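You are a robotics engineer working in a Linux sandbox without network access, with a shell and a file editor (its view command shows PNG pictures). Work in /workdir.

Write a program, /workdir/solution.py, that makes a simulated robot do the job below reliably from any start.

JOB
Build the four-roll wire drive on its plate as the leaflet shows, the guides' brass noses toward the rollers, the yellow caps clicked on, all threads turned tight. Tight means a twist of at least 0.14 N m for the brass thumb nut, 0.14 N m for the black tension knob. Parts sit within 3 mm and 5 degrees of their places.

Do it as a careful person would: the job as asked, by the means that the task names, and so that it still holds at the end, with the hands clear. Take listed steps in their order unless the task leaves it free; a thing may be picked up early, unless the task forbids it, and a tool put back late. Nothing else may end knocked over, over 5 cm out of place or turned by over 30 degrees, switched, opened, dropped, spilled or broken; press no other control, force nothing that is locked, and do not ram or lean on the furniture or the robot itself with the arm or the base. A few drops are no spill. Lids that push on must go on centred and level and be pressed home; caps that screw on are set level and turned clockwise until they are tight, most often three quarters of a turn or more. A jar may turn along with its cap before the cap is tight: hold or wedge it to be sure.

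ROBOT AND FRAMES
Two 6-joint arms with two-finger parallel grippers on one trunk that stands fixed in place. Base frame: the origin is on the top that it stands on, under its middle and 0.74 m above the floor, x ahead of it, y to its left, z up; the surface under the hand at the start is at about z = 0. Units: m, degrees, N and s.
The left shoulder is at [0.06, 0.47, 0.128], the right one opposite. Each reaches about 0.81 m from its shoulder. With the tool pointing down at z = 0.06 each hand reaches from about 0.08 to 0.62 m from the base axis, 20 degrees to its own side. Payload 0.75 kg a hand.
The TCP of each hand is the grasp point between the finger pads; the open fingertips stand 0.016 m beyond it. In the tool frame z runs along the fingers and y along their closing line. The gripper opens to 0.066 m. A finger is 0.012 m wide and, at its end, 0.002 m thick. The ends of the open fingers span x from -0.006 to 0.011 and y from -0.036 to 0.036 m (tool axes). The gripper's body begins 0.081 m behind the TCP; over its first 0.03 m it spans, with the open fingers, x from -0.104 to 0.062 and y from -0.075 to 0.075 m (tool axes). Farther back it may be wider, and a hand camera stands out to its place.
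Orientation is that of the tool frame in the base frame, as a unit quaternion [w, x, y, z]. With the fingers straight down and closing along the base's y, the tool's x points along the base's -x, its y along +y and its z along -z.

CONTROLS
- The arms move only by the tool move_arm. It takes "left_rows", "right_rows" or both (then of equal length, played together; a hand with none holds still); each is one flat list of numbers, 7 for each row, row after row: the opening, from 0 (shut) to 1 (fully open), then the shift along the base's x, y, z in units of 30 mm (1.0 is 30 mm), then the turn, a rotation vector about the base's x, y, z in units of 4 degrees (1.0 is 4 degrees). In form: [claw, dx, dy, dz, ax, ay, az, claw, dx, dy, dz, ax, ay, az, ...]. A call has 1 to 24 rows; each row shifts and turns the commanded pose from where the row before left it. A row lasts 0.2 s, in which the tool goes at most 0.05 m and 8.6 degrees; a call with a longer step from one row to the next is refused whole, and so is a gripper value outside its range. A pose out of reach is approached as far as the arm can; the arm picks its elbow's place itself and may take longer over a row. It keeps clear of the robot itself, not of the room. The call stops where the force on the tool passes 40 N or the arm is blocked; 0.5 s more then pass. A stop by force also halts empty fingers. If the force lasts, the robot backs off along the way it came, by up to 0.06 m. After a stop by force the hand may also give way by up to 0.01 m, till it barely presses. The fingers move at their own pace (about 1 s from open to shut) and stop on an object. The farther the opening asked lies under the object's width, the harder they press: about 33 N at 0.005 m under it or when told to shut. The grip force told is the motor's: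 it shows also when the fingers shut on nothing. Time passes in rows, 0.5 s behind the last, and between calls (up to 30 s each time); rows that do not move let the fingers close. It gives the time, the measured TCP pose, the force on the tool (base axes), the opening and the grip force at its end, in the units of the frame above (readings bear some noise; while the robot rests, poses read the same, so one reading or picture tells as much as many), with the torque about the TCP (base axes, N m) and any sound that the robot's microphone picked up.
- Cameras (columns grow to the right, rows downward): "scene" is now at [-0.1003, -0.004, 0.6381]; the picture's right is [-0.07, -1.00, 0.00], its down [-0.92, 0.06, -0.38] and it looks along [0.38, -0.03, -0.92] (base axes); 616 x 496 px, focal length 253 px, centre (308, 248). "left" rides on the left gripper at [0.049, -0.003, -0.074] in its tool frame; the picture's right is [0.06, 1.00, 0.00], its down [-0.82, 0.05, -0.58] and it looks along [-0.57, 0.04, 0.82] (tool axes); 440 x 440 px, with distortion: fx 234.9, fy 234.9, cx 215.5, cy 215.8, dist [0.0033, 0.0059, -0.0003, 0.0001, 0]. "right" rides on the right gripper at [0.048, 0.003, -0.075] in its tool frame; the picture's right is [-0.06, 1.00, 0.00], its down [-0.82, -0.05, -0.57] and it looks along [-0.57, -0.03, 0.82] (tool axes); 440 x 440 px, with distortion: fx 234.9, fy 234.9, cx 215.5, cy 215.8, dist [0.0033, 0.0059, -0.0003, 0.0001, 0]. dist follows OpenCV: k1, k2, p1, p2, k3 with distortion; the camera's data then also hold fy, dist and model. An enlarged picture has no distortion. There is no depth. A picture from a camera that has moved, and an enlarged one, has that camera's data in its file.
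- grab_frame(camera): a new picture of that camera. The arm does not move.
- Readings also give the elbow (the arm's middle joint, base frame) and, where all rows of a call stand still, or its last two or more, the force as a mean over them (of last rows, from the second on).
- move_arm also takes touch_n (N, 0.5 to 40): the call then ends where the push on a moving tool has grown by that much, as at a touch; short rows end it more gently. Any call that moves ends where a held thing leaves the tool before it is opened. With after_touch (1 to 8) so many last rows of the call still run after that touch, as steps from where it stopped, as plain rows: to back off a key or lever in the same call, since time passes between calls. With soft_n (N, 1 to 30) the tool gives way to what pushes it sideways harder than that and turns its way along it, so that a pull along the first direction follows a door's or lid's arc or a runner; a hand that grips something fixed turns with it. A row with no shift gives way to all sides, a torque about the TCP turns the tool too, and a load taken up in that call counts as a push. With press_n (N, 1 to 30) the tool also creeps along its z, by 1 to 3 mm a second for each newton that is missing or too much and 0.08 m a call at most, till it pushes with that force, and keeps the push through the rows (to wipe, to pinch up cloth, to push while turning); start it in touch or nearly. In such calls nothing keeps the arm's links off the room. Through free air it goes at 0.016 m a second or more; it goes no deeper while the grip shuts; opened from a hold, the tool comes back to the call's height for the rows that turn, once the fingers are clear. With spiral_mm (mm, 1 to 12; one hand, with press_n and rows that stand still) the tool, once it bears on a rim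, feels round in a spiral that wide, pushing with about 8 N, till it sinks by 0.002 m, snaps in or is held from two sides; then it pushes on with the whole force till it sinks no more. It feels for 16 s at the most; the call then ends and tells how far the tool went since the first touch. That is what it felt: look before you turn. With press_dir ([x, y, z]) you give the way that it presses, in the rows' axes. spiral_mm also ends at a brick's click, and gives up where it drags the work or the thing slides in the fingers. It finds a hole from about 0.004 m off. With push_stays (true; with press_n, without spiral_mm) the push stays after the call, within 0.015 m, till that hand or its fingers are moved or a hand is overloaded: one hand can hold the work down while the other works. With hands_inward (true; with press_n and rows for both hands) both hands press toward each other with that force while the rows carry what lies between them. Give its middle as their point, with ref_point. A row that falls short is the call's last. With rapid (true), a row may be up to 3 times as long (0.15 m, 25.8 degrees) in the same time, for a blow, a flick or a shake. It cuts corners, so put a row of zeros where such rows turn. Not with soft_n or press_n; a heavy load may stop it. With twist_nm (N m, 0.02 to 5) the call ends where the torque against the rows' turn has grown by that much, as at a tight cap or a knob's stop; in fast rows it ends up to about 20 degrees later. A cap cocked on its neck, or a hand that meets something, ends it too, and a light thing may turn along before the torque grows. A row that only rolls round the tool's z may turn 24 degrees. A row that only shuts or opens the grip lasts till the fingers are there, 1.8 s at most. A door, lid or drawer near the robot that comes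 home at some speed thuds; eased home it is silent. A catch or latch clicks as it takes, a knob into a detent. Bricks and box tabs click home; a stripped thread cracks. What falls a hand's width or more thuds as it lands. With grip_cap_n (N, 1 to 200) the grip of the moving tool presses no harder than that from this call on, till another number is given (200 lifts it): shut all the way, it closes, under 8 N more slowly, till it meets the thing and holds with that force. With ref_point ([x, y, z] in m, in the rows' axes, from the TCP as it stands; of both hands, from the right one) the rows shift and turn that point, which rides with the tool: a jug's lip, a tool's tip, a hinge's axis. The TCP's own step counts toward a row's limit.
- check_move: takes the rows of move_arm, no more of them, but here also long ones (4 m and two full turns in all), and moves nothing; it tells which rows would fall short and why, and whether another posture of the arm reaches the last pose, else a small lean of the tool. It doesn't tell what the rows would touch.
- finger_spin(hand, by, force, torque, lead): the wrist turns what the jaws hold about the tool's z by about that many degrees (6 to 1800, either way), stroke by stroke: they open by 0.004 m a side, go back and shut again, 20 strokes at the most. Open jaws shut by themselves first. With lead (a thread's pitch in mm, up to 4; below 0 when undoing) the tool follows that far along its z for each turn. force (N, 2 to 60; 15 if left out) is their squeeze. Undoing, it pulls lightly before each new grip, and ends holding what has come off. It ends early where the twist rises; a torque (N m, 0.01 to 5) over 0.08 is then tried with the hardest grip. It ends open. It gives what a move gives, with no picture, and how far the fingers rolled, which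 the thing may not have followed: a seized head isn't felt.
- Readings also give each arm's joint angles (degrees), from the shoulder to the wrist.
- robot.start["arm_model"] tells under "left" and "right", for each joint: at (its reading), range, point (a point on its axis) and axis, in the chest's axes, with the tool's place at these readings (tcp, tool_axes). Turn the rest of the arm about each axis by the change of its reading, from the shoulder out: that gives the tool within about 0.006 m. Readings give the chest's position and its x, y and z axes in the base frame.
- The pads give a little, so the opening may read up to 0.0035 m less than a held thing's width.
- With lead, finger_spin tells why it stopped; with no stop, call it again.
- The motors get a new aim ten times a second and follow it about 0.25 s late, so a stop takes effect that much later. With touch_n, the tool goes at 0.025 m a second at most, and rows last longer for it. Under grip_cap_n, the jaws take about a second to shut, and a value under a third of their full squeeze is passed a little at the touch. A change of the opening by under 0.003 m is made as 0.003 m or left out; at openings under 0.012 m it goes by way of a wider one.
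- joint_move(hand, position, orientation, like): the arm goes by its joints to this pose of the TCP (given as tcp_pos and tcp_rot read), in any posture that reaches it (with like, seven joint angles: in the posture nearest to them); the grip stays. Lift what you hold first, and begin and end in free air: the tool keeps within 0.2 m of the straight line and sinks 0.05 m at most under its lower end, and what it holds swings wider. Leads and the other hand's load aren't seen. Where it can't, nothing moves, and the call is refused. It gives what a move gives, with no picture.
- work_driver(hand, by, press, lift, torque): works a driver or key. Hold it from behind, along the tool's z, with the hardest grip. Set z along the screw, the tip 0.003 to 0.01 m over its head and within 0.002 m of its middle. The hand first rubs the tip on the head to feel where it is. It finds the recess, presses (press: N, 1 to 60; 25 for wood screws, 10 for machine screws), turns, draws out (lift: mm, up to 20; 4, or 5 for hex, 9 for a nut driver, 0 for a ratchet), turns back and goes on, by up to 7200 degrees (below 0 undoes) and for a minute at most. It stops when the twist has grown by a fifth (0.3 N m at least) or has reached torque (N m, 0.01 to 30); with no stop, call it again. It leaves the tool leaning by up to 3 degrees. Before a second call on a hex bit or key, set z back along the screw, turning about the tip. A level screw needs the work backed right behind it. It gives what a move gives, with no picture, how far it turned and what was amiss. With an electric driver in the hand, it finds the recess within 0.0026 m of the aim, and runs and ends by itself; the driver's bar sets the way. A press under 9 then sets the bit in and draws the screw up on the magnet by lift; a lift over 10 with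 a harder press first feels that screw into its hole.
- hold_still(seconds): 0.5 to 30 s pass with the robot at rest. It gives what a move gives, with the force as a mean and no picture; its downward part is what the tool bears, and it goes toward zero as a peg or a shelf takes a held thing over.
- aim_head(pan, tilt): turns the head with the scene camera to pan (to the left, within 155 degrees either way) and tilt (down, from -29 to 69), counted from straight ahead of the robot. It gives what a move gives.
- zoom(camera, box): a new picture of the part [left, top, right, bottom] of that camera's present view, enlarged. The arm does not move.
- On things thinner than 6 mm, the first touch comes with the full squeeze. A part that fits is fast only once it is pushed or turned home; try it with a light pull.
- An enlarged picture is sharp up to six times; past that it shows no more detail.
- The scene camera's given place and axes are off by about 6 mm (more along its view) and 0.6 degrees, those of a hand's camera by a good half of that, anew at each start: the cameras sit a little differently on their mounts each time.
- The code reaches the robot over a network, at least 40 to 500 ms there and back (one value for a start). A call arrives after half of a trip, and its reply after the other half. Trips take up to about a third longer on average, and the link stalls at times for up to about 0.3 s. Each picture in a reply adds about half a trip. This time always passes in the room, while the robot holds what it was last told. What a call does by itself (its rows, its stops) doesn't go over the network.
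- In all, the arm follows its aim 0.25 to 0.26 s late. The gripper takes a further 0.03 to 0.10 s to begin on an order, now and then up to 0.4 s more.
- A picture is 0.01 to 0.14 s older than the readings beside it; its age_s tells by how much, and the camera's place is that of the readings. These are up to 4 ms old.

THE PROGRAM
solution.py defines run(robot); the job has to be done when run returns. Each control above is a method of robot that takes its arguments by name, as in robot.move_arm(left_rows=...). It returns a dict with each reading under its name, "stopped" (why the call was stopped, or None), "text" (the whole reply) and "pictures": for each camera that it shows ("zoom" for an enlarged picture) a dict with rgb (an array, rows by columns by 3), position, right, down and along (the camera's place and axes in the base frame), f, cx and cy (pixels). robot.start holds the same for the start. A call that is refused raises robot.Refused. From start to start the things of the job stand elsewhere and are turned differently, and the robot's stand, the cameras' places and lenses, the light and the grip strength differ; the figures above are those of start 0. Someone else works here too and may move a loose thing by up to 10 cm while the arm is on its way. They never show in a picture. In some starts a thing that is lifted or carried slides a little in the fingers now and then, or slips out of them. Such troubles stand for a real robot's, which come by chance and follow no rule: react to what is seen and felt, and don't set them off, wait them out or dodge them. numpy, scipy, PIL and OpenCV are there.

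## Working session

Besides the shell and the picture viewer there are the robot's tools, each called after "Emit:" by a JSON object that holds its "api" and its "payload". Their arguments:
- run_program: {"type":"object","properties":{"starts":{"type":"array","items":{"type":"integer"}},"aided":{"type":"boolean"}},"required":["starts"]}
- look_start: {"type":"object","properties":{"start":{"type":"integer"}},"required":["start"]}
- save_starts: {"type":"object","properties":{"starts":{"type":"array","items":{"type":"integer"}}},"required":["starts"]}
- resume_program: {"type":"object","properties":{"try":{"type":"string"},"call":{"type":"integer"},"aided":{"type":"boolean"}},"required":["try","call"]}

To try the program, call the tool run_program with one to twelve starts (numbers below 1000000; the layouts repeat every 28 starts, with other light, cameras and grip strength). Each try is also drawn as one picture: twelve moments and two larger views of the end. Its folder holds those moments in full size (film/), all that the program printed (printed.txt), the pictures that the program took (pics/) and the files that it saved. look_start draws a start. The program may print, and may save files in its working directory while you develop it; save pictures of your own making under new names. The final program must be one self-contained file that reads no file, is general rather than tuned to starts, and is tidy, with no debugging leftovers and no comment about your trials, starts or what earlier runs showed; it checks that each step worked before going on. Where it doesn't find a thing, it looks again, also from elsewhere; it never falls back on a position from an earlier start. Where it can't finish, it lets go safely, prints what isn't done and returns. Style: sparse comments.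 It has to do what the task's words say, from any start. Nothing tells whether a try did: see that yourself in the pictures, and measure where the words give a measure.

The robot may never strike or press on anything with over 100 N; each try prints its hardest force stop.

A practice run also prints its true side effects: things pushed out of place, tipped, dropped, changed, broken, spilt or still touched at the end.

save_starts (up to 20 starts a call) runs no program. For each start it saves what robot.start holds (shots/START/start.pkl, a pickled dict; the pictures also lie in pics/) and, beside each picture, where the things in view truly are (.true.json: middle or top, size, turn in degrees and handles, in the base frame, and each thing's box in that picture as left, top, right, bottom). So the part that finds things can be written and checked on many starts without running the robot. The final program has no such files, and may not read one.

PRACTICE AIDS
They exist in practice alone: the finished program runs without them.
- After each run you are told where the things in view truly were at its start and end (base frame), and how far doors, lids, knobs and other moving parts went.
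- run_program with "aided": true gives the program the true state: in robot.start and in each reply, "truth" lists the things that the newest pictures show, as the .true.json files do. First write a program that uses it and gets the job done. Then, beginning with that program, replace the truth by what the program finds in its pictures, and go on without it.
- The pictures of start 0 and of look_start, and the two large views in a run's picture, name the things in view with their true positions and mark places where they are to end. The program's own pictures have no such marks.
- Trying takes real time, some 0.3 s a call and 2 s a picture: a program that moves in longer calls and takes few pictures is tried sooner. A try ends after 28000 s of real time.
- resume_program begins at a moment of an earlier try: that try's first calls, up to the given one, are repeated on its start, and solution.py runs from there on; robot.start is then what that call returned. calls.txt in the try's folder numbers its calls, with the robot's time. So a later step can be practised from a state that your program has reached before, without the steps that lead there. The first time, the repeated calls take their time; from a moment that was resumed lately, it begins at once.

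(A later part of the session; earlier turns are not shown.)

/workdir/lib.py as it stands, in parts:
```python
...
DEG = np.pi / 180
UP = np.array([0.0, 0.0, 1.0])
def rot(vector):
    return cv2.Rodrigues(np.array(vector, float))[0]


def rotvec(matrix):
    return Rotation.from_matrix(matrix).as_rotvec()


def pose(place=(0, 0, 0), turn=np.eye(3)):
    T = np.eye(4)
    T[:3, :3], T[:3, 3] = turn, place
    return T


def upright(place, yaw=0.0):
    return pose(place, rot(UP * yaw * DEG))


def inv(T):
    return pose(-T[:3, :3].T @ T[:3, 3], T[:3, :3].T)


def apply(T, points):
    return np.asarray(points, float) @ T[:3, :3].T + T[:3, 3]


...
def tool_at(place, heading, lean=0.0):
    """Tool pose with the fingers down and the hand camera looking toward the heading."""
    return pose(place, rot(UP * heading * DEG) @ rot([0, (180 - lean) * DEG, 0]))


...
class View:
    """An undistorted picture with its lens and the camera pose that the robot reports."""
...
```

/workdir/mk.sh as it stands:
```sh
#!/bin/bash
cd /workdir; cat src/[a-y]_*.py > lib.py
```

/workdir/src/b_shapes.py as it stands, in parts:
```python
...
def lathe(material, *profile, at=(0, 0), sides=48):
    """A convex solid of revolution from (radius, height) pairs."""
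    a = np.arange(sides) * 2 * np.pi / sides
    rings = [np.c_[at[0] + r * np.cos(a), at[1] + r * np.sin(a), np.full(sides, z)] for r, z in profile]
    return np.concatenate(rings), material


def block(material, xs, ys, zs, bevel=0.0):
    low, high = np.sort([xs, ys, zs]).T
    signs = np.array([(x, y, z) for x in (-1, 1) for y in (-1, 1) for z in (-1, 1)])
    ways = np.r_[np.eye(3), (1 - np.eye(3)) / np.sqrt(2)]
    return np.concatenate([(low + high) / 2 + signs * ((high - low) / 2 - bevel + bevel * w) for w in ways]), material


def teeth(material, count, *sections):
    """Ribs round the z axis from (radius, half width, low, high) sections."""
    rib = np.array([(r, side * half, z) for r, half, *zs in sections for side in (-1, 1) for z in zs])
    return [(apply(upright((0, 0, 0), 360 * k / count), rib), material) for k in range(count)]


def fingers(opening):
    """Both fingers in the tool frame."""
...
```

View /workdir/v/a.png

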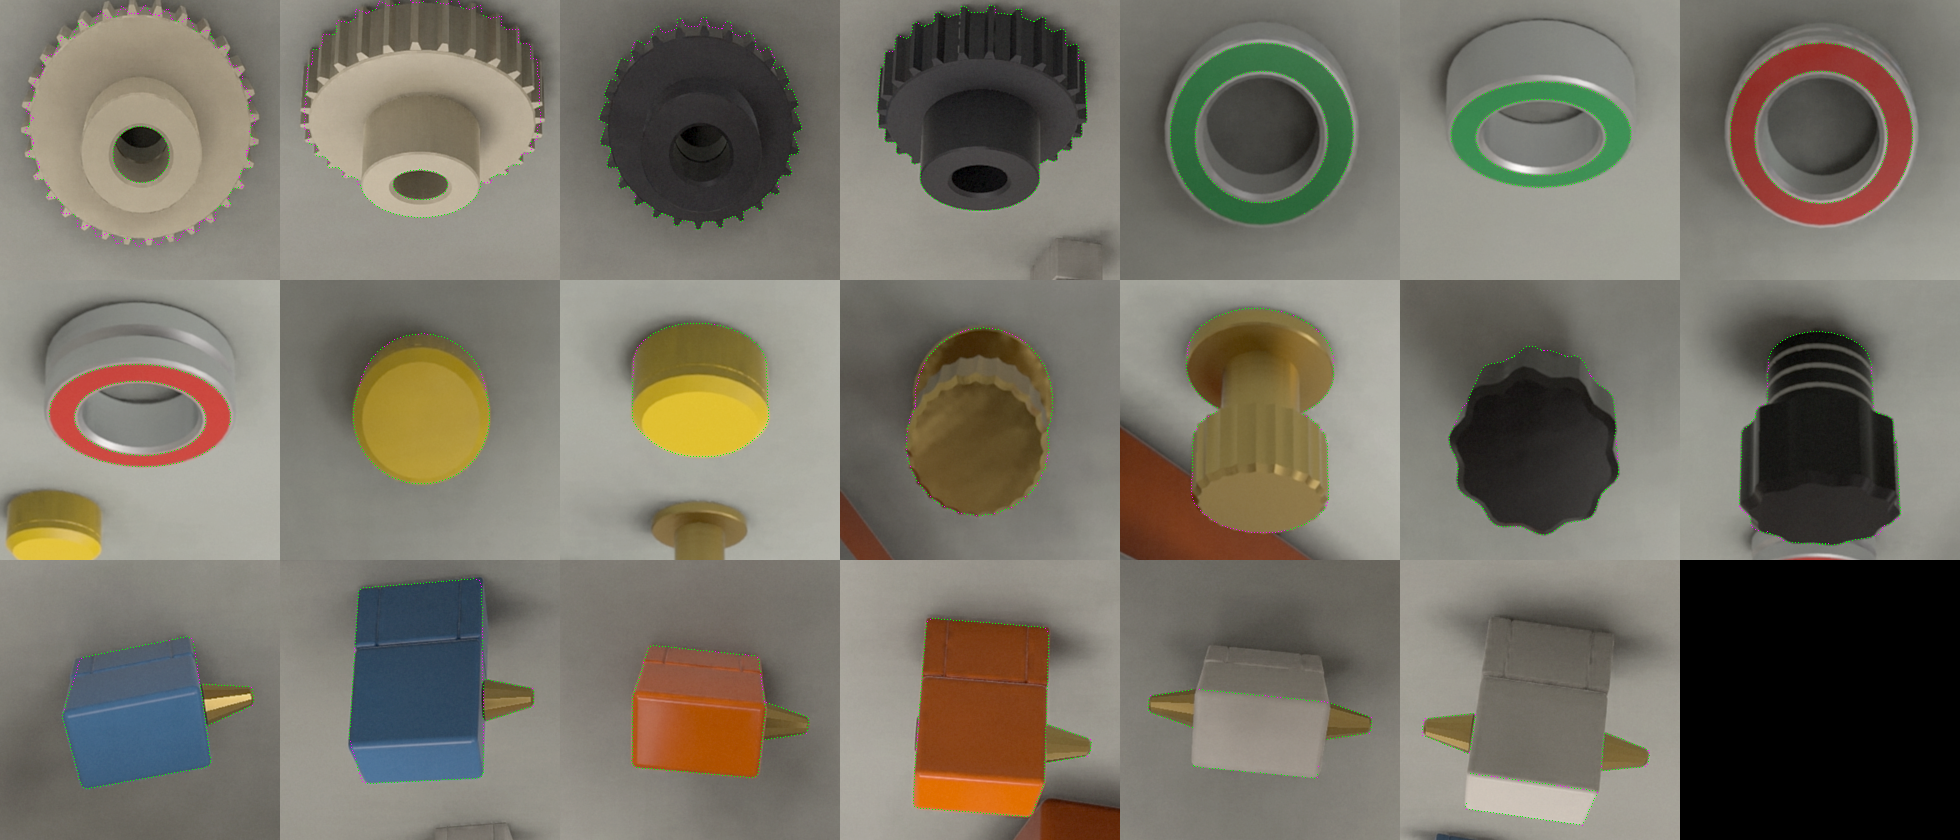

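```bash
cd /workdir && cat >> src/b_shapes.py <<'EOF'
def gear(material, tip, count, fine):
    hub = [lathe(material, (10, 10), (10, 21.6), (9.6, 22))]
    bore = [lathe("black", (5.2, 21.3))] if material != "black" else []
    if not fine:
        return [lathe(material, (tip - 0.6, 0), (tip - 0.6, 10))] + hub + bore
    ribs = teeth(material, count, (tip - 2, 0.97, 0, 10), (tip, 0.37, 0, 10))
    return [lathe(material, (tip - 1.45, 0), (tip - 1.45, 10))] + ribs + hub + bore


def roller(material):
    return [lathe("steel", (18, 0), (18, 11.3), (17.3, 12)), lathe(material, (17.2, 12)), lathe("steel", (12.5, 12))]


def guide(material, *noses):
    cone = lathe("brass", (3.7, 11.5), (1.5, 20.6), sides=12)[0][:, [2, 0, 1]]
    solids = [(cone * [way, 1, 1] + [0, 0, 20], "brass") for way in noses]
    if material == "white":
        return solids + [block("shade", (-11.5, 11.5), (-7, 7), (0, 32), 1),
                         block("white", (-11.2, 11.2), (-6.8, 6.8), (31.7, 31.8))]
    return solids + [block(material, (-11.5, 11.5), (-7, 7), (0, 32), 1)]


def knob(fine):
    stem = [lathe("black", (9.8, 0.2), (9.8, 17))]
    if not fine:
        return stem + [lathe("black", (13.5, 16), (13.5, 31), (12.5, 32))]
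    lobes = teeth("black", 10, (12.4, 3.24, 16, 31.5), (14, 0.7, 16, 31.2))
    return stem + [lathe("black", (12.9, 16), (12.9, 31), (11.9, 32))] + lobes


class Kind:
    """A kind of part, standing on its foot: its looks, its size and where the fingertips take it."""

    def __init__(self, name, material, radius, height, grip_width, grip_height, plain, fine=None, period=0.0):
        self.name, self.material, self.radius, self.height = name, material, radius, height
        self.grip_width, self.grip_height = grip_width, grip_height
        self.plain, self.fine, self.period = plain, fine or plain, period
        self.is_guide = period >= 180


DRIVE_GEAR = Kind("cream drive gear", "cream", 21.5, 22, 20, 13,
                  gear("cream", 21.5, 32, False), gear("cream", 21.5, 32, True), 360 / 32)
HUB_GEAR = Kind("black hub gear", "black", 18, 22, 20, 13,
                gear("black", 18, 26, False), gear("black", 18, 26, True), 360 / 26)
FEED_ROLLER = Kind("red feed roller", "red", 18, 12, 36, 3, roller("red"))
PRESSURE_ROLLER = Kind("green pressure roller", "green", 18, 12, 36, 3, roller("green"))
INLET_GUIDE = Kind("blue inlet guide", "blue", 13.5, 32, 14, 14, guide("blue", 1), period=360)
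MIDDLE_GUIDE = Kind("white middle guide", "white", 13.5, 32, 14, 14, guide("white", 1, -1), period=180)
OUTLET_GUIDE = Kind("orange outlet guide", "orange", 13.5, 32, 14, 14, guide("orange", 1), period=360)
CAP = Kind("yellow axle cap", "yellow", 13, 13, 26, 3, [lathe("yellow", (13, 0.2), (13, 11), (11, 13))])
NUT = Kind("brass thumb nut", "brass", 13, 29, 24, 16,
           [lathe("brass", (13, 0.2), (13, 2.5)), lathe("brass", (7, 2), (7, 18)),
            lathe("brass", (11.6, 17), (11.6, 28), (10.6, 29))])
KNOB = Kind("black tension knob", "black", 14, 32, 28, 16, knob(False), knob(True), 36)
KINDS = (DRIVE_GEAR, HUB_GEAR, FEED_ROLLER, PRESSURE_ROLLER, INLET_GUIDE, MIDDLE_GUIDE, OUTLET_GUIDE, CAP, NUT, KNOB)


class Seat:
    """Where a part ends, in the plate frame. Its foot meets the peg at entry and clears it at top."""

    def __init__(self, kind, where, at, height, entry, top, yaw=0.0):
        self.kind, self.name = kind, f"{kind.name} ({where})"
        self.at, self.height, self.entry, self.top = np.array(at, float), height, entry, top
        self.pose = upright((*at, height), yaw)


# The plate frame: origin on its top under the middle guide, x toward the motor, y toward WIRE IN.
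PLATE_HEIGHT = 40.0
FRONT_AXLES = {"front left": (-18.75, 38), "front right": (-18.75, -38)}
REAR_AXLES = {"rear left": (18.75, 38), "rear right": (18.75, -38)}
STUDS = {"left": (53, 86), "right": (53, -86)}
STEPS = [
    [Seat(DRIVE_GEAR, "front", (-37, 0), 2, 24.3, 24.3)],
    [Seat(HUB_GEAR, where, at, 2, 24, 33) for where, at in (FRONT_AXLES | REAR_AXLES).items()],
    [Seat(kind, where, at, 12, 24, 33)
     for kind, axles in ((FEED_ROLLER, FRONT_AXLES), (PRESSURE_ROLLER, REAR_AXLES)) for where, at in axles.items()],
    [Seat(MIDDLE_GUIDE, "middle", (0, 0), 0, 10, 10, 90), Seat(INLET_GUIDE, "left", (0, 80), 0, 10, 10, -90),
     Seat(OUTLET_GUIDE, "right", (0, -80), 0, 10, 10, 90)],
    [Seat(CAP, where, at, 24, 32, 32) for where, at in REAR_AXLES.items()],
    [Seat(NUT, where, at, 24, 33, 33) for where, at in FRONT_AXLES.items()],
    [Seat(KNOB, where, at, 26, 37.5, 37.5) for where, at in STUDS.items()],
]
SEATS = [seat for step in STEPS for seat in step]


def plate_solids(eye, mounted=()):
    """The plate and the parts on it, back to front as seen from the eye (in the plate frame)."""
    motor = lathe("mixed", (28, 74), (28, 160), sides=16)[0][:, [2, 0, 1]] - [0, 0, 16]
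    solids = [block("mixed", (-73, 79), (-115, 115), (-8, 0)), block("plate", (-70, 75), (-111, 111), (0, 0)),
              (motor, "mixed")]
    solids += [block("black", (43, 56.9), (8.05 * side, 80 * side), (0, 3.4), 0.9) for side in (-1, 1)]
    solids += [block("black", (40, 65.8), (73.05 * side, 99 * side), (0, 3.9), 0.9) for side in (-1, 1)]
    stacks = {(0, y): [block("black", (-2.45, 2.45), (y - 6.95, y + 6.95), (0, 10.1), 0.9)] for y in (-80, 0, 80)}
    for at in [(-37, 0), *FRONT_AXLES.values(), *REAR_AXLES.values()]:
        solids.append(lathe("brass", (8.7, 0), (9.03, 0.3), (9.03, 1.7), (8.7, 2), at=at, sides=32))
        stacks[at] = [lathe("mixed", (5.3, 2), (5.3, 24), (3.3, 33 if at[1] else 24), at=at, sides=16)]
    for at in STUDS.values():
        stacks[at] = [lathe("mixed", (9.5, 4), (10.7, 26.5), at=at, sides=16),
                      lathe("mixed", (3.3, 26), (3.3, 38), at=at, sides=12)]
    for seat in mounted:
        swollen = seat.pose @ np.diag([1.06, 1.06, 1.02, 1])
        stacks[tuple(seat.at)] += [(apply(swollen, corners), "mixed") for corners, _ in seat.kind.plain]
    for at in sorted(stacks, key=lambda at: -np.hypot(*(at - eye[:2]))):
        solids += stacks[at]
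    return solids


EOF
cat > src/d_arm.py <<'EOF'
# ---------------------------------------------------------------- arms

FULL_OPENING = 66.0
FINGERTIP = 16.0


class Trouble(Exception):
    """A step went wrong in a way that a fresh attempt may mend."""


class Arm:
    """One soft arm. Its poses are true ones: the motors' readings corrected by the calibration."""

    # Half the band within which friction keeps each joint from following its command.
    SLACK = np.array([0.28, 0.72, 0.55, 0.2, 0.2, 0.28]) * DEG

    def __init__(self, robot, side):
        start = robot.start
        model = start["arm_model"][side]
        chest = np.array(start["chest position"])
        shoulder, elbow, wrist = (np.array(model["point"])[[1, 3, 5]] + chest) * 1000
        tcp = (model["tcp"] + chest) * 1000
        self.robot, self.side, self.hand = robot, side, 1 if side == "right" else -1
        self.shoulder = shoulder
        self.links = [np.linalg.norm(b - a) for a, b in ((shoulder, elbow), (elbow, wrist), (wrist, tcp))]
        outward = rot(UP * self.hand * model["at"][0] * DEG)[:, 0]
        self.bend = np.arctan2((elbow - shoulder) @ outward, (elbow - shoulder)[2]) - model["at"][1] * DEG
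        tool = pose(tcp, Rotation.from_matrix(np.array(model["tool_axes"]).T).as_matrix())
        self.reported_mount = inv(tool) @ View(start["pictures"][side]).reported
        self.mount = self.reported_mount
        self.errors = np.zeros(9)
        self.aim = tool
        self.droop = np.zeros(6)
        self.opening = FULL_OPENING
        self.q = np.array(model["at"])[[0, 1, 3, 4, 5, 6]] * DEG
        self.read(start)

    def forward(self, q):
        upper, fore, tool = self.links
        waist = rot(UP * self.hand * q[0])
        forearm = waist @ rot([0, q[1] + q[2], 0])
        turn = forearm @ rot(UP * self.hand * q[3]) @ rot([0, q[4], 0]) @ rot(UP * self.hand * q[5])
        elbow = self.shoulder + waist @ [np.sin(q[1] + self.bend), 0, np.cos(q[1] + self.bend)] * upper
        return pose(elbow + forearm[:, 2] * fore + turn[:, 2] * tool, turn)

    def inverse(self, T):
        upper, fore, tool = self.links
        wrist = T[:3, 3] - T[:3, 2] * tool - self.shoulder
        swing = np.arctan2(wrist[1], wrist[0])
        fold = np.arccos(np.clip((wrist @ wrist - upper ** 2 - fore ** 2) / (2 * upper * fore), -1, 1))
        rise = np.arctan2(np.hypot(*wrist[:2]), wrist[2]) - np.arctan2(fore * np.sin(fold), upper + fore * np.cos(fold))
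        R = (rot(UP * swing) @ rot([0, rise + fold, 0])).T @ T[:3, :3]
        return np.array([self.hand * swing, rise - self.bend, fold + self.bend, self.hand * np.arctan2(R[1, 2], R[0, 2]),
                         np.arccos(np.clip(R[2, 2], -1, 1)), self.hand * np.arctan2(R[2, 1], -R[2, 0])])

    def misreading(self, q, errors=None):
        """How far the joints truly stand from their readings: fixed offsets and sag under gravity."""
        errors = self.errors if errors is None else errors
        upper, fore, tool = np.sin([q[1] + self.bend, q[1] + q[2], q[1] + q[2] + q[4]])
        sag = [0, errors[6] * (upper + fore - 1.5), errors[7] * (fore - 1), 0, errors[8] * tool, 0]
        return (errors[:6] + sag) * DEG

    def true_pose(self, q, errors=None):
        return self.forward(q + self.misreading(q, errors))

    def joints_for(self, T):
        q = self.inverse(T)
        return q - self.misreading(q - self.misreading(q))

    @property
    def tool(self):
        return self.true_pose(self.q)

    def ease(self, T):
        """Degrees by which a pose keeps off the stretched arm and the joints' limits."""
        q = self.joints_for(T) / DEG
        fold = min(q[2], self.inverse(T)[2] / DEG) - self.bend / DEG
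        return min(fold - 12, 168 - q[2], 67 - q[1], q[1] + 70, 121 - q[4], q[4] - 15, 168 - abs(q[5]),
                   100 - abs(q[3]), 130 - abs(q[0]))

    def read(self, reply):
        self.reply = reply
        T = self.forward(np.array(reply[f"{self.side}_joint angles"])[[0, 1, 3, 4, 5, 6]] * DEG)
        T[:3, 3] = np.array(reply[f"{self.side}_tcp_pos"]) * 1000
        self.q = self.inverse(T)
        self.width = reply[f"{self.side}_width"] * 1000
        self.force = np.array(reply[f"{self.side}_ft_force"])

    def send(self, commands, **options):
        """Plays joint commands as rows, cutting up those that are too long for one."""
        rows = []
        for q in commands:
            T = self.forward(q)
            shift, turn = T[:3, 3] - self.aim[:3, 3], rotvec(T[:3, :3] @ self.aim[:3, :3].T) / DEG
            pieces = int(max(np.linalg.norm(shift) / 49, np.linalg.norm(turn) / 8.5)) + 1
            rows += [[self.opening / FULL_OPENING, *shift / 30 / pieces, *turn / 4 / pieces]] * pieces
            self.aim = T
        for first in range(0, len(rows), 24):
            flat = np.ravel(rows[first:first + 24]).tolist()
            self.read(self.robot.move_arm(**{f"{self.side}_rows": flat}, **options))
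            if self.reply["stopped"]:
                raise Trouble(f"the {self.side} arm was stopped: {self.reply['stopped']}")

    def follow(self, path, rest=True):
        """Leads the joints along a path in free air, each command ahead by the joint's slack."""
        commands, lead, before = [], np.zeros(6), self.q
        for q in path:
            moving = np.abs(q - before) > 0.03 * DEG
            lead, before = np.where(moving, np.sign(q - before) * self.SLACK, lead), np.where(moving, q, before)
            commands.append(q - self.droop + lead)
        self.send(commands + ([commands[-1], commands[-1] - lead * [1, 1, 1, 0, 0, 0]] if rest else []))
        lag = self.q - commands[-1]
        log('   follow', self.side, len(path), 'q', (self.q / DEG).round(0), 'lead', np.sign(lead), 'lag', lag / DEG, 'err', self.forward(self.q)[:3, 3] - self.forward(path[-1])[:3, 3]) #D
        self.droop = np.where(lead != 0, lag + lead, self.droop)

    def glide(self, *poses, speed=40.0):
        """Moves in straight lines through the poses, speed being mm a row."""
        path, start, q = [], self.tool, self.q
        for goal in poses:
            end = self.joints_for(goal)
            spin = self.hand * ((end[0] - end[5]) - (q[0] - q[5]))
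            lean = rotvec(rot(-UP * spin) @ goal[:3, :3] @ start[:3, :3].T)
            shift = goal[:3, 3] - start[:3, 3]
            count = int(max(np.linalg.norm(shift) / speed, np.linalg.norm(lean + UP * spin) / (7.5 * DEG))) + 1
            for share in np.arange(1, count + 1) / count:
                turn = rot(UP * spin * share) @ rot(lean * share) @ start[:3, :3]
                path.append(self.joints_for(pose(start[:3, 3] + shift * share, turn)))
            start, q = goal, end
        self.follow(path)

    def jump(self, T):
        """Goes by the joints to a pose in free air, which also makes the command known exactly."""
        self.aim = self.forward(self.joints_for(T))
        x, y, z, w = Rotation.from_matrix(self.aim[:3, :3]).as_quat()
        self.read(self.robot.joint_move(hand=self.side, position=(self.aim[:3, 3] / 1000).tolist(),
                                        orientation=[w, x, y, z]))
        self.droop = np.zeros(6)

    def grip(self, opening):
        self.opening = opening
        self.send([self.inverse(self.aim)])

    def look(self, middle=(220, 220), size=440):
        """A picture of a square of the hand camera's view, with the camera's true pose."""
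        left, top = (int(np.clip(c - size / 2, 0, 440 - size)) for c in middle)
        view = View(self.robot.zoom(camera=self.side, box=[left, top, left + size, top + size])["pictures"]["zoom"])
        view.q = self.q = self.inverse(view.reported @ inv(self.reported_mount))
        view.pose = self.tool @ self.mount
        view.fingers = [(fingers(self.width), inv(self.mount))]
        return view


EOF
cat > exp/dev.py <<'EOF'

import pickle, time, traceback
np.set_printoptions(suppress=True,precision=2,linewidth=250)
LOG=[]
def log(*a): print(f'[{len(LOG)-1}]',*[round(float(x),2) if isinstance(x,(float,np.floating)) else x for x in a])
class Proxy:
    def __init__(s,r): s._r=r; s.start=r.start; s.Refused=r.Refused; LOG.append(('start',{},r.start))
    def __getattr__(s,n):
        def f(**k):
            r=getattr(s._r,n)(**k); LOG.append((n,k,r))
            extra=[l for l in r['text'].split('\n') if not l.startswith(('clock','left_','right_','chest','head pan','left joints allow','right joints allow')) ] if n not in('zoom','grab_frame','check_move') else []
            if extra: log('TEXT',n,extra)
            return r
        return f
def dump():
    for n,k,r in LOG:
        for p in r.get('pictures',{}).values():
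            if 'rgb' in p: p['png']=cv2.imencode('.png',p.pop('rgb'))[1]
    pickle.dump(LOG,open('log.pkl','wb'))
EOF
cat >> vt.py <<'EOF'
def pic(e):
    p=dict(list(e[2]['pictures'].values())[0])
    if 'png' in p: p['rgb']=cv2.imdecode(p['png'],1)
    return p
EOF
cat > exp/e4.py <<'EOF'
def run(robot):
    robot=Proxy(robot)
    try:
        A=[Arm(robot,s) for s in('left','right')]
        for a in A:
            log(a.links,a.bend/DEG,a.q/DEG,a.reply[a.side+'_joint angles'])
            a.jump(tool_at((300,a.shoulder[1],200),0)); log('lag',(a.q-a.inverse(a.aim))/DEG)
        r=robot.aim_head(pan=0,tilt=60); log(list(r['pictures']))
        for b in([60,130,330,350],[286,130,556,350]): robot.zoom(camera='scene',box=b)
        for a in A:
            s=-a.hand
            for x,y,h in((300,250,-40),(300,20,-90),(300,-20,-180),(200,200,0)):
                a.glide(tool_at((x,y*s,150),h*s))
                for z in(135,120,135): a.glide(tool_at((x,y*s,z),h*s),speed=5)
            a.glide(tool_at((300,a.shoulder[1],200),0))
    finally: dump()
EOF
./mk.sh; cat lib.py exp/dev.py exp/e4.py > solution.py
```

```text
(no output)
```

Emit:
{"api": "run_program", "payload": {"starts": [1,2,3], "aided": true}}

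```text
start 1: the program ran to its end; ended at 88 s after 41 calls; force stops 0; side effects: none; picture: runs/006_start1/film.png
truly, at the start (base frame, m): cream drive gear middle [0.122, 0.124, 0.011], turned -84.0 degrees; black hub gear middle [0.39, 0.281, 0.011], turned 113.0 degrees; red feed roller middle [0.45, -0.25, 0.006], turned -172.0 degrees; black hub gear middle [0.292, 0.393, 0.011], turned -112.0 degrees; red feed roller middle [0.367, -0.079, 0.006], turned -2.0 degrees; black hub gear middle [0.472, 0.232, 0.011], turned 90.0 degrees; green pressure roller middle [0.45, 0.179, 0.006], turned 2.0 degrees; black hub gear middle [0.37, 0.447, 0.011], turned -28.0 degrees; green pressure roller middle [0.203, -0.053, 0.006], turned 151.0 degrees; blue inlet guide middle [0.308, 0.468, 0.016], turned -148.0 degrees; white middle guide middle [0.112, 0.319, 0.016], turned 113.0 degrees; orange outlet guide middle [0.237, 0.562, 0.016], turned -15.0 degrees; brass thumb nut middle [0.404, -0.169, 0.015], turned 90.0 degrees; brass thumb nut middle [0.447, -0.063, 0.015], turned -62.0 degrees; yellow axle cap middle [0.201, -0.111, 0.007], turned 82.0 degrees; yellow axle cap middle [0.28, -0.037, 0.007], turned -51.0 degrees
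truly, at the end (base frame, m): cream drive gear middle [0.122, 0.124, 0.011], turned -84.0 degrees; black hub gear middle [0.39, 0.281, 0.011], turned 113.0 degrees; red feed roller middle [0.45, -0.25, 0.006], turned -172.0 degrees; black hub gear middle [0.292, 0.393, 0.011], turned -112.0 degrees; red feed roller middle [0.367, -0.079, 0.006], turned -2.0 degrees; black hub gear middle [0.472, 0.232, 0.011], turned 90.0 degrees; green pressure roller middle [0.45, 0.179, 0.006], turned 2.0 degrees; black hub gear middle [0.37, 0.447, 0.011], turned -28.0 degrees; green pressure roller middle [0.203, -0.053, 0.006], turned 151.0 degrees; blue inlet guide middle [0.308, 0.468, 0.016], turned -148.0 degrees; white middle guide middle [0.112, 0.319, 0.016], turned 113.0 degrees; orange outlet guide middle [0.237, 0.562, 0.016], turned -15.0 degrees; brass thumb nut middle [0.404, -0.169, 0.015], turned 90.0 degrees; brass thumb nut middle [0.447, -0.063, 0.015], turned -62.0 degrees; yellow axle cap middle [0.201, -0.111, 0.007], turned 82.0 degrees; yellow axle cap middle [0.28, -0.037, 0.007], turned -51.0 degrees
-0.08 -0.02  1.8  -0.1  -0.35  0.08] err [ -3.1  -2.7 -10.2]
[25]    follow right 2 q [ 42.  -3. 112.   0.  72.   3.] lead [-1.  1.  1.  1. -1.  1.] lag [ 0.15  0.38  0.15 -0.   -0.09 -0.21] err [1.6 1.2 0.5]
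[26]    follow right 4 q [ 43.  -2. 114.  -0.  68.   2.] lead [ 1.  1.  1. -1. -1. -1.] lag [-0.34  0.32  0.03 -0.   -0.02  0.32] err [ 0.9 -0.4  0.9]
[27]    follow right 3 q [ 43.  -4. 112.   0.  72.   3.] lead [-1. -1. -1.  1.  1.  1.] lag [ 0.32  1.36  0.98 -0.1  -0.07 -0.14] err [-1.4  0.8  3. ]
[28]    follow right 7 q [ 62.  33.  58.  -0.  90. -28.] lead [ 1.  1. -1. -1.  1. -1.] lag [-0.44  0.33  1.31 -0.1   0.09  0.32] err [ 2.  -2.9 -5.3]
[29]    follow right 3 q [ 62.  32.  61.   0.  86. -28.] lead [ 1. -1.  1.  1. -1.  1.] lag [-0.2   1.83  0.62 -0.2  -0.38 -0.2 ] err [-2.1  2.8 -2.7]
[30]    follow right 3 q [ 62.  33.  62.  -0.  85. -28.] lead [-1.  1.  1. -1. -1. -1.] lag [ 0.16  0.57 -0.01 -0.    0.17  0.05] err [ 2.5 -0.7  1.7]
[31]    follow right 3 q [ 62.  32.  60.   0.  87. -28.] lead [ 1. -1. -1.  1.  1.  1.] lag [-0.39  2.14  0.76 -0.2  -0.02 -0.49] err [-0.5  0.9  0.6]
[32]    follow right 13 q [  64.   43.   40.   -0.   98. -116.] lead [ 1.  1. -1. -1.  1. -1.] lag [-0.24  0.02  1.98 -0.1  -0.37  0.22] err [-1.4 -2.   0.1]
[33]    follow right 4 q [  64.   43.   42.    1.   95. -116.] lead [-1.  1.  1.  1. -1. -1.] lag [ 0.31  0.6   0.28  0.1  -0.05  0.11] err [-0.8  2.8 -2.4]
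[34]    follow right 3 q [  64.   42.   46.   -0.   91. -116.] lead [ 0. -1.  1. -1. -1.  1.] lag [-0.02  2.14  0.6  -0.   -0.77 -0.4 ] err [ 2.6  0.3 -2.6]
[35]    follow right 4 q [  64.   42.   42.    0.   96. -116.] lead [ 1.  1. -1.  1.  1. -1.] lag [-0.24  0.42  1.37 -0.1  -0.26  0.17] err [-2.  -1.5  4.4]
[37]    follow right 25 q [ 63.  -9. 114.  -0.  73.  63.] lead [-1. -1.  1. -1. -1.  1.] lag [ 0.47  0.89  0.32  0.2  -0.14 -0.34] err [-0.3  0.5  4.9]
[38]    follow right 4 q [ 62.  -7. 117.   0.  71.  62.] lead [-1.  1.  1.  1. -1. -1.] lag [ 0.35 -0.14  0.41  0.    0.06  0.1 ] err [-0.5 -1.  -2.6]
[39]    follow right 3 q [ 63.  -6. 118.  -0.  68.  63.] lead [ 1.  1.  1. -1. -1.  1.] lag [-0.21 -0.02  0.28  0.   -0.03  0.14] err [ 1.6  0.3 -0. ]
[40]    follow right 4 q [ 63.  -8. 116.   1.  71.  62.] lead [ 0. -1. -1.  1.  1. -1.] lag [ 0.07  1.14  1.09  0.2  -0.16  0.1 ] err [-1.5  1.4  2.9]
[41]    follow right 8 q [  0. -22. 118.  -1.  85.   0.] lead [-1.  1. -1. -1.  1. -1.] lag [ 0.37  0.16  1.09 -0.2  -0.12  0.52] err [ 0.4 -2.7 -1.9]

start 2: the program ran to its end; ended at 79 s after 41 calls; force stops 0; side effects: none; picture: runs/006_start2/film.png
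truly, at the start (base frame, m): cream drive gear middle [0.055, 0.101, 0.011], turned 160.0 degrees; black hub gear middle [0.127, 0.054, 0.011], turned 20.0 degrees; red feed roller middle [0.337, -0.361, 0.006], turned 28.0 degrees; black hub gear middle [0.471, 0.331, 0.011], turned -88.0 degrees; red feed roller middle [0.084, -0.076, 0.006], turned 56.0 degrees; black hub gear middle [0.414, 0.186, 0.011], turned -168.0 degrees; green pressure roller middle [0.311, -0.137, 0.006], turned 65.0 degrees; black hub gear middle [0.13, 0.295, 0.011], turned 177.0 degrees; green pressure roller middle [0.218, -0.285, 0.006], turned 77.0 degrees; blue inlet guide middle [0.286, 0.185, 0.016], turned -121.0 degrees; white middle guide middle [0.135, 0.135, 0.016], turned -108.0 degrees; orange outlet guide middle [0.207, 0.459, 0.016], turned 136.0 degrees; brass thumb nut middle [0.292, -0.232, 0.015], turned -94.0 degrees; brass thumb nut middle [-0.012, -0.183, 0.015], turned 104.0 degrees; yellow axle cap middle [0.416, -0.327, 0.007], turned -129.0 degrees; yellow axle cap middle [0.227, -0.218, 0.007], turned -76.0 degrees
truly, at the end (base frame, m): cream drive gear middle [0.055, 0.101, 0.011], turned 160.0 degrees; black hub gear middle [0.127, 0.054, 0.011], turned 20.0 degrees; red feed roller middle [0.337, -0.361, 0.006], turned 28.0 degrees; black hub gear middle [0.471, 0.331, 0.011], turned -88.0 degrees; red feed roller middle [0.084, -0.076, 0.006], turned 56.0 degrees; black hub gear middle [0.414, 0.186, 0.011], turned -168.0 degrees; green pressure roller middle [0.311, -0.137, 0.006], turned 65.0 degrees; black hub gear middle [0.13, 0.295, 0.011], turned 177.0 degrees; green pressure roller middle [0.218, -0.285, 0.006], turned 77.0 degrees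; blue inlet guide middle [0.286, 0.185, 0.016], turned -121.0 degrees; white middle guide middle [0.135, 0.135, 0.016], turned -108.0 degrees; orange outlet guide middle [0.207, 0.459, 0.016], turned 136.0 degrees; brass thumb nut middle [0.292, -0.232, 0.015], turned -94.0 degrees; brass thumb nut middle [-0.012, -0.183, 0.015], turned 104.0 degrees; yellow axle cap middle [0.416, -0.327, 0.007], turned -129.0 degrees; yellow axle cap middle [0.227, -0.218, 0.007], turned -76.0 degrees
1.] lag [-0.52 -0.14  1.25 -0.    0.02 -0.16] err [-1.5 -2.3 -6.8]
[25]    follow right 2 q [ 43.  -3. 112.  -0.  71.   3.] lead [ 1.  1.  1. -1. -1.  1.] lag [-0.43  0.1   0.06  0.1   0.17 -0.23] err [ 0.3 -0.4 -0.9]
[26]    follow right 3 q [ 43.  -2. 114.   0.  68.   2.] lead [-1.  1.  1.  1. -1. -1.] lag [ 0.27  0.49 -0.17 -0.    0.01 -0.13] err [ 0.1  2.5 -1.1]
[27]    follow right 4 q [ 43.  -4. 112.  -0.  72.   3.] lead [-1. -1. -1. -1.  1.  1.] lag [ 0.25  1.14  1.03 -0.1   0.4  -0.21] err [-1.3 -3.6  4. ]
[28]    follow right 7 q [ 62.  33.  57.   0.  90. -28.] lead [ 1.  1. -1.  1.  1. -1.] lag [-0.03  0.88  0.23 -0.1   0.32  0.12] err [-1.8  4.9 -6.4]
[29]    follow right 3 q [ 62.  32.  61.  -0.  86. -28.] lead [-1. -1.  1. -1. -1.  1.] lag [ 0.33  2.12 -0.07  0.2  -0.18 -0.13] err [ 1.9 -0.9 -2.4]
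[30]    follow right 3 q [ 62.  32.  64.   0.  84. -28.] lead [ 1.  1.  1.  1. -1. -1.] lag [-0.44  0.45  0.52 -0.1  -0.34  0.02] err [ 0.5 -2.3 -1. ]
[31]    follow right 4 q [ 62.  32.  60.  -0.  88. -28.] lead [ 1. -1. -1. -1.  1.  1.] lag [-0.38  1.86  1.23  0.2  -0.32 -0.18] err [-0.2  0.1  2.3]
[32]    follow right 13 q [  64.   43.   39.    0.   99. -116.] lead [ 1.  1. -1.  1.  1. -1.] lag [-0.19  0.07  1.49  0.2   0.17  0.17] err [-4.  -0.9  2. ]
[33]    follow right 4 q [  64.   43.   42.   -0.   95. -116.] lead [-1. -1.  1. -1. -1.  1.] lag [ 0.34  1.96 -0.46  0.4   0.38 -0.23] err [2.4 2.5 0.2]
[34]    follow right 4 q [  64.   43.   47.    0.   91. -116.] lead [ 1. -1.  1.  1. -1. -1.] lag [-0.25  2.27  0.22  0.1  -0.41  0.01] err [ 0.1  0.4 -6.5]
[35]    follow right 5 q [  64.   42.   42.   -1.   96. -116.] lead [ 0.  1. -1. -1.  1.  1.] lag [ 0.01  0.38  1.05 -0.1   0.11 -0.17] err [ 0.9 -3.2  5.7]
[37]    follow right 24 q [ 63.  -9. 114.   0.  73.  63.] lead [-1. -1.  1. -1. -1.  1.] lag [ 0.51  1.23 -0.23 -0.1   0.17  0.03] err [-0.1  2.1  4. ]
[38]    follow right 4 q [ 63.  -7. 116.   0.  72.  62.] lead [-1.  1.  1.  0. -1. -1.] lag [ 0.56 -0.07 -0.25 -0.1   0.85  0.45] err [-1.9 -1.6 -0.6]
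[39]    follow right 3 q [ 62.  -6. 119.   0.  68.  63.] lead [-1.  1.  1. -1. -1.  1.] lag [ 0.33 -0.23  0.01  0.2   0.55  0.05] err [ 0.1 -0.4 -0.4]
[40]    follow right 4 q [ 63.  -7. 116.  -0.  71.  62.] lead [ 1. -1. -1. -1.  1. -1.] lag [0.22 1.11 0.79 0.   0.27 0.37] err [-1.   1.9  2.1]
[41]    follow right 8 q [ -0. -22. 118.   0.  84.   0.] lead [-1.  1. -1.  1.  1. -1.] lag [ 0.76 -0.24  1.56 -0.2  -0.2   0.74] err [-1.4  0.6 -4.4]

start 3: the program ran to its end; ended at 77 s after 41 calls; force stops 0; side effects: none; picture: runs/006_start3/film.png
truly, at the start (base frame, m): cream drive gear middle [0.226, 0.314, 0.011], turned 77.0 degrees; black hub gear middle [0.16, 0.033, 0.011], turned -80.0 degrees; red feed roller middle [0.065, -0.306, 0.006], turned -117.0 degrees; black hub gear middle [0.394, 0.085, 0.011], turned -167.0 degrees; red feed roller middle [0.167, -0.373, 0.006], turned 144.0 degrees; black hub gear middle [0.327, 0.237, 0.011], turned 73.0 degrees; green pressure roller middle [0.061, -0.204, 0.006], turned 20.0 degrees; black hub gear middle [0.243, 0.504, 0.011], turned -4.0 degrees; green pressure roller middle [0.264, -0.16, 0.006], turned -161.0 degrees; blue inlet guide middle [0.152, 0.189, 0.016], turned 144.0 degrees; white middle guide middle [0.283, 0.345, 0.016], turned -109.0 degrees; orange outlet guide middle [0.171, 0.282, 0.016], turned -72.0 degrees; brass thumb nut middle [0.454, -0.293, 0.015], turned 14.0 degrees; brass thumb nut middle [0.238, -0.273, 0.015], turned -144.0 degrees; yellow axle cap middle [0.45, 0.13, 0.007], turned 43.0 degrees; yellow axle cap middle [0.168, -0.126, 0.007], turned -73.0 degrees
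truly, at the end (base frame, m): cream drive gear middle [0.226, 0.314, 0.011], turned 77.0 degrees; black hub gear middle [0.16, 0.033, 0.011], turned -80.0 degrees; red feed roller middle [0.065, -0.306, 0.006], turned -117.0 degrees; black hub gear middle [0.394, 0.085, 0.011], turned -167.0 degrees; red feed roller middle [0.167, -0.373, 0.006], turned 144.0 degrees; black hub gear middle [0.327, 0.237, 0.011], turned 73.0 degrees; green pressure roller middle [0.061, -0.204, 0.006], turned 20.0 degrees; black hub gear middle [0.243, 0.504, 0.011], turned -4.0 degrees; green pressure roller middle [0.264, -0.16, 0.006], turned -161.0 degrees; blue inlet guide middle [0.152, 0.189, 0.016], turned 144.0 degrees; white middle guide middle [0.283, 0.345, 0.016], turned -109.0 degrees; orange outlet guide middle [0.171, 0.282, 0.016], turned -72.0 degrees; brass thumb nut middle [0.454, -0.293, 0.015], turned 14.0 degrees; brass thumb nut middle [0.238, -0.273, 0.015], turned -144.0 degrees; yellow axle cap middle [0.45, 0.13, 0.007], turned 43.0 degrees; yellow axle cap middle [0.168, -0.126, 0.007], turned -73.0 degrees
g [-0.1  -0.07  1.28  0.3   0.02  0.36] err [-3.  -0.9 -7.3]
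[25]    follow right 2 q [ 42.  -3. 112.  -0.  71.   2.] lead [-1.  1.  1. -1. -1. -1.] lag [ 0.27  0.3  -0.    0.    0.04  0.27] err [ 2.1 -0.9 -1.2]
[26]    follow right 3 q [ 43.  -2. 114.   0.  68.   3.] lead [ 1.  1.  1.  1. -1.  1.] lag [-0.1   0.67 -0.27 -0.1  -0.07 -0.2 ] err [-0.1  2.7 -0.8]
[27]    follow right 4 q [ 42.  -4. 112.  -1.  72.   2.] lead [-1. -1. -1. -1.  1. -1.] lag [ 0.26  1.36  0.98 -0.2  -0.07  0.26] err [ 0.2 -3.6  3.5]
[28]    follow right 7 q [ 62.  33.  58.   0.  90. -28.] lead [ 1.  1. -1.  1.  1. -1.] lag [-0.28  0.36  1.33 -0.1   0.05 -0.02] err [-2.4 -0.4 -5.7]
[29]    follow right 2 q [ 62.  32.  60.   0.  86. -28.] lead [ 0. -1.  1. -1. -1.  1.] lag [ 0.01  1.95  0.03  0.4  -0.31 -0.67] err [ 1.2  3.2 -0.3]
[30]    follow right 4 q [ 62.  32.  63.  -0.  85. -28.] lead [ 0.  1.  1. -1. -1.  1.] lag [ 0.03  0.4   0.42 -0.    0.12 -0.44] err [-0.4 -3.2 -1. ]
[31]    follow right 4 q [ 62.  32.  60.   0.  87. -28.] lead [ 0. -1. -1.  1.  1. -1.] lag [ 0.04  1.97  1.11 -0.1  -0.11  0.06] err [-0.8  1.5  0.9]
[32]    follow right 12 q [  64.   44.   38.   -0.   99. -116.] lead [ 1.  1. -1. -1.  1. -1.] lag [-0.33  1.07  0.35  0.1   0.31  0.01] err [ 1.4  0.2 -1.2]
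[33]    follow right 3 q [  64.   42.   43.    0.   95. -116.] lead [ 1. -1.  1.  1. -1.  1.] lag [-0.37  2.43 -0.35 -0.    0.29 -0.39] err [-0.5  0.5 -1.3]
[34]    follow right 3 q [  64.   42.   46.   -0.   92. -116.] lead [ 1. -1.  1. -1. -1. -1.] lag [-0.38  2.14 -0.09  0.2   0.22  0.16] err [ 0.5 -0.9  1.4]
[35]    follow right 3 q [  64.   42.   43.   -0.   95. -116.] lead [ 0.  1. -1.  1.  1.  0.] lag [-0.14  0.27  1.78 -0.3  -0.42 -0.16] err [-0.1 -1.7  0.1]
[37]    follow right 24 q [ 63.  -9. 114.   0.  74.  63.] lead [-1. -1.  1. -1. -1.  1.] lag [ 0.23  1.12  0.15  0.2  -0.   -0.45] err [0.5 2.3 5.8]
[38]    follow right 5 q [ 62.  -7. 117.  -0.  70.  63.] lead [-1.  1.  1. -1. -1.  1.] lag [ 0.07  0.21  0.29  0.1  -0.37 -0.41] err [ 1.3 -0.  -3.5]
[39]    follow right 3 q [ 63.  -6. 118.   0.  68.  63.] lead [ 1.  1.  1.  1. -1. -1.] lag [-0.17  0.18  0.24 -0.   -0.19  0.27] err [-2.5  0.9  0.4]
[40]    follow right 3 q [ 62.  -8. 116.  -0.  71.  62.] lead [-1. -1. -1. -1.  1. -1.] lag [-0.01  1.22  1.04  0.2   0.01 -0.13] err [ 2.2 -1.8  3.6]
[41]    follow right 8 q [  0. -22. 119.   0.  84.   0.] lead [-1.  1. -1.  1.  1. -1.] lag [ 0.08 -0.3   1.99  0.1  -0.46  0.05] err [-2.3  1.4 -4.6]
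```

```bash
cd /workdir; ls runs; cut -c1-170 runs/006_start1/printed.txt | sed 's/  */ /g' | head -24
```

```text
002_start0
003_start0
004_start0
005_start0
006_start1
006_start2
006_start3
[0] [np.float64(305.90614573754476), np.float64(299.9610308023361), np.float64(199.74098227454476)] 11.23 [50.35 8.5 76.46 -0. 96.14 49.95] [50.4, 8.5, 0.0, 76.4, 0.0
[1] lag [ 0.41 0.85 0.04 -0. 0.1 0.41]
[1] [np.float64(305.8285957852862), np.float64(300.03196496373516), np.float64(199.65322436665025)] 11.22 [ 52.02 18.44 58.47 0.1 104.39 51.52] [52.1, 18.4, 0.0, 58
[2] lag [ 0.24 0.81 -0.1 0. 0.09 0.24]
[3] []
[6] follow left 6 q [ 43. -3. 111. 0. 74. 3.] lead [ 1. 1. -1. -1. -1. -1.] lag [ 0.27 0.22 1.32 0.3 -0.21 0.63] err [-3.9 -1.1 -9.2]
[7] follow left 2 q [ 42. -4. 112. -0. 71. 2.] lead [-1. -1. 1. -1. -1. -1.] lag [ 0.57 1.5 -0.01 -0. -0.02 0.27] err [2. 1.5 2.1]
[8] follow left 4 q [ 42. -2. 114. 0. 68. 2.] lead [ 1. 1. 1. 1. -1. 1.] lag [-0.24 0.21 0.21 -0.1 -0.08 -0.44] err [-0.4 1. -1.9]
[9] follow left 4 q [ 42. -4. 111. -0. 72. 3.] lead [ 1. -1. -1. -1. 1. 1.] lag [-0.42 1.31 0.65 0.2 0.21 -0.32] err [1.6 0.4 5.2]
[10] follow left 7 q [ 62. 32. 60. 0. 89. -28.] lead [ 1. 1. -1. 1. 1. -1.] lag [-0.25 -0.21 2.31 -0. -0.57 0.01] err [-3.5 1.8 -8. ]
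[11] follow left 2 q [ 62. 33. 60. -0. 87. -28.] lead [-1. 1. 1. -1. -1. 1.] lag [ 0.32 0.69 0.48 0.2 -0.24 -0.34] err [ 2. -2.4 -4.2]
[12] follow left 3 q [ 62. 32. 63. 0. 84. -28.] lead [ 0. -1. 1. 1. -1. -1.] lag [ 0.07 1.58 0.82 -0. -0.33 0.25] err [-1.3 0.4 3.1]
[13] follow left 3 q [ 62. 32. 60. -0. 88. -28.] lead [ 0. 1. -1. -1. 1. 0.] lag [ 0.06 0.22 1.34 0.2 -0.12 -0.01] err [0.5 0.2 2.4]
[14] follow left 12 q [ 64. 44. 37. 0. 99. -116.] lead [ 1. 1. -1. 1. 1. -1.] lag [-0.41 0.8 0.47 -0. 0.36 -0.02] err [ 1.2 -0.4 -1.1]
[15] follow left 3 q [ 64. 42. 43. -0. 94. -116.] lead [ 1. -1. 1. -1. -1. 1.] lag [-0.42 2.15 0.11 0.2 0.21 -0.59] err [ 0.6 0.7 -3. ]
[16] follow left 3 q [ 64. 42. 46. 0. 92. -116.] lead [ 0. -1. 1. 1. -1. 0.] lag [-0.17 1.99 0.3 -0.1 -0.01 -0.24] err [-0. -0.2 0.6]
[17] follow left 3 q [ 64. 43. 42. -0. 96. -116.] lead [ 0. 1. -1. -1. 1. -1.] lag [-0.15 0.73 0.51 -0. 0.59 -0.04] err [0.6 1.2 2.9]
[19] follow left 24 q [ 63. -9. 115. -0. 73. 63.] lead [-1. -1. 1. -1. -1. 1.] lag [ 0.38 1.05 0.2 -0.1 -0.28 0.04] err [-0.8 -0.5 2. ]
[20] follow left 4 q [ 62. -7. 116. 0. 71. 62.] lead [-1. 1. 1. 1. -1. -1.] lag [ 0.18 0.4 -0.13 -0.1 -0.04 0.01] err [ 0.2 -1. -2.6]
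[21] follow left 3 q [ 62. -6. 118. -0. 68. 63.] lead [ 1. 1. 1. -1. -1. 1.] lag [-0.53 0.53 -0.19 0.1 -0.01 -0.51] err [ 1.4 0.5 -0.4]
[22] follow left 4 q [ 63. -8. 116. 0. 71. 63.] lead [ 1. -1. -1. 1. 1. -1.] lag [-0.28 1.28 0.82 -0. 0.07 0.11] err [-2.7 0.1 4.1]
[23] follow left 8 q [ -0. -22. 118. -0. 85. 0.] lead [-1. 1. -1. -1. 1. -1.] lag [ 0.16 -0.19 0.77 0.2 0.15 0.19] err [-0.1 1.2 0.4]
[24] follow right 6 q [ 43. -4. 111. -0. 74. 2.] lead [ 1. 1. -1. -1. -1. -1.] lag [-0.08 -0.02 1.8 -0.1 -0.35 0.08] err [ -3.1 -2.7 -10.2]
[25] follow right 2 q [ 42. -3. 112. 0. 72. 3.] lead [-1. 1. 1. 1. -1. 1.] lag [ 0.15 0.38 0.15 -0. -0.09 -0.21] err [1.6 1.2 0.5]
```

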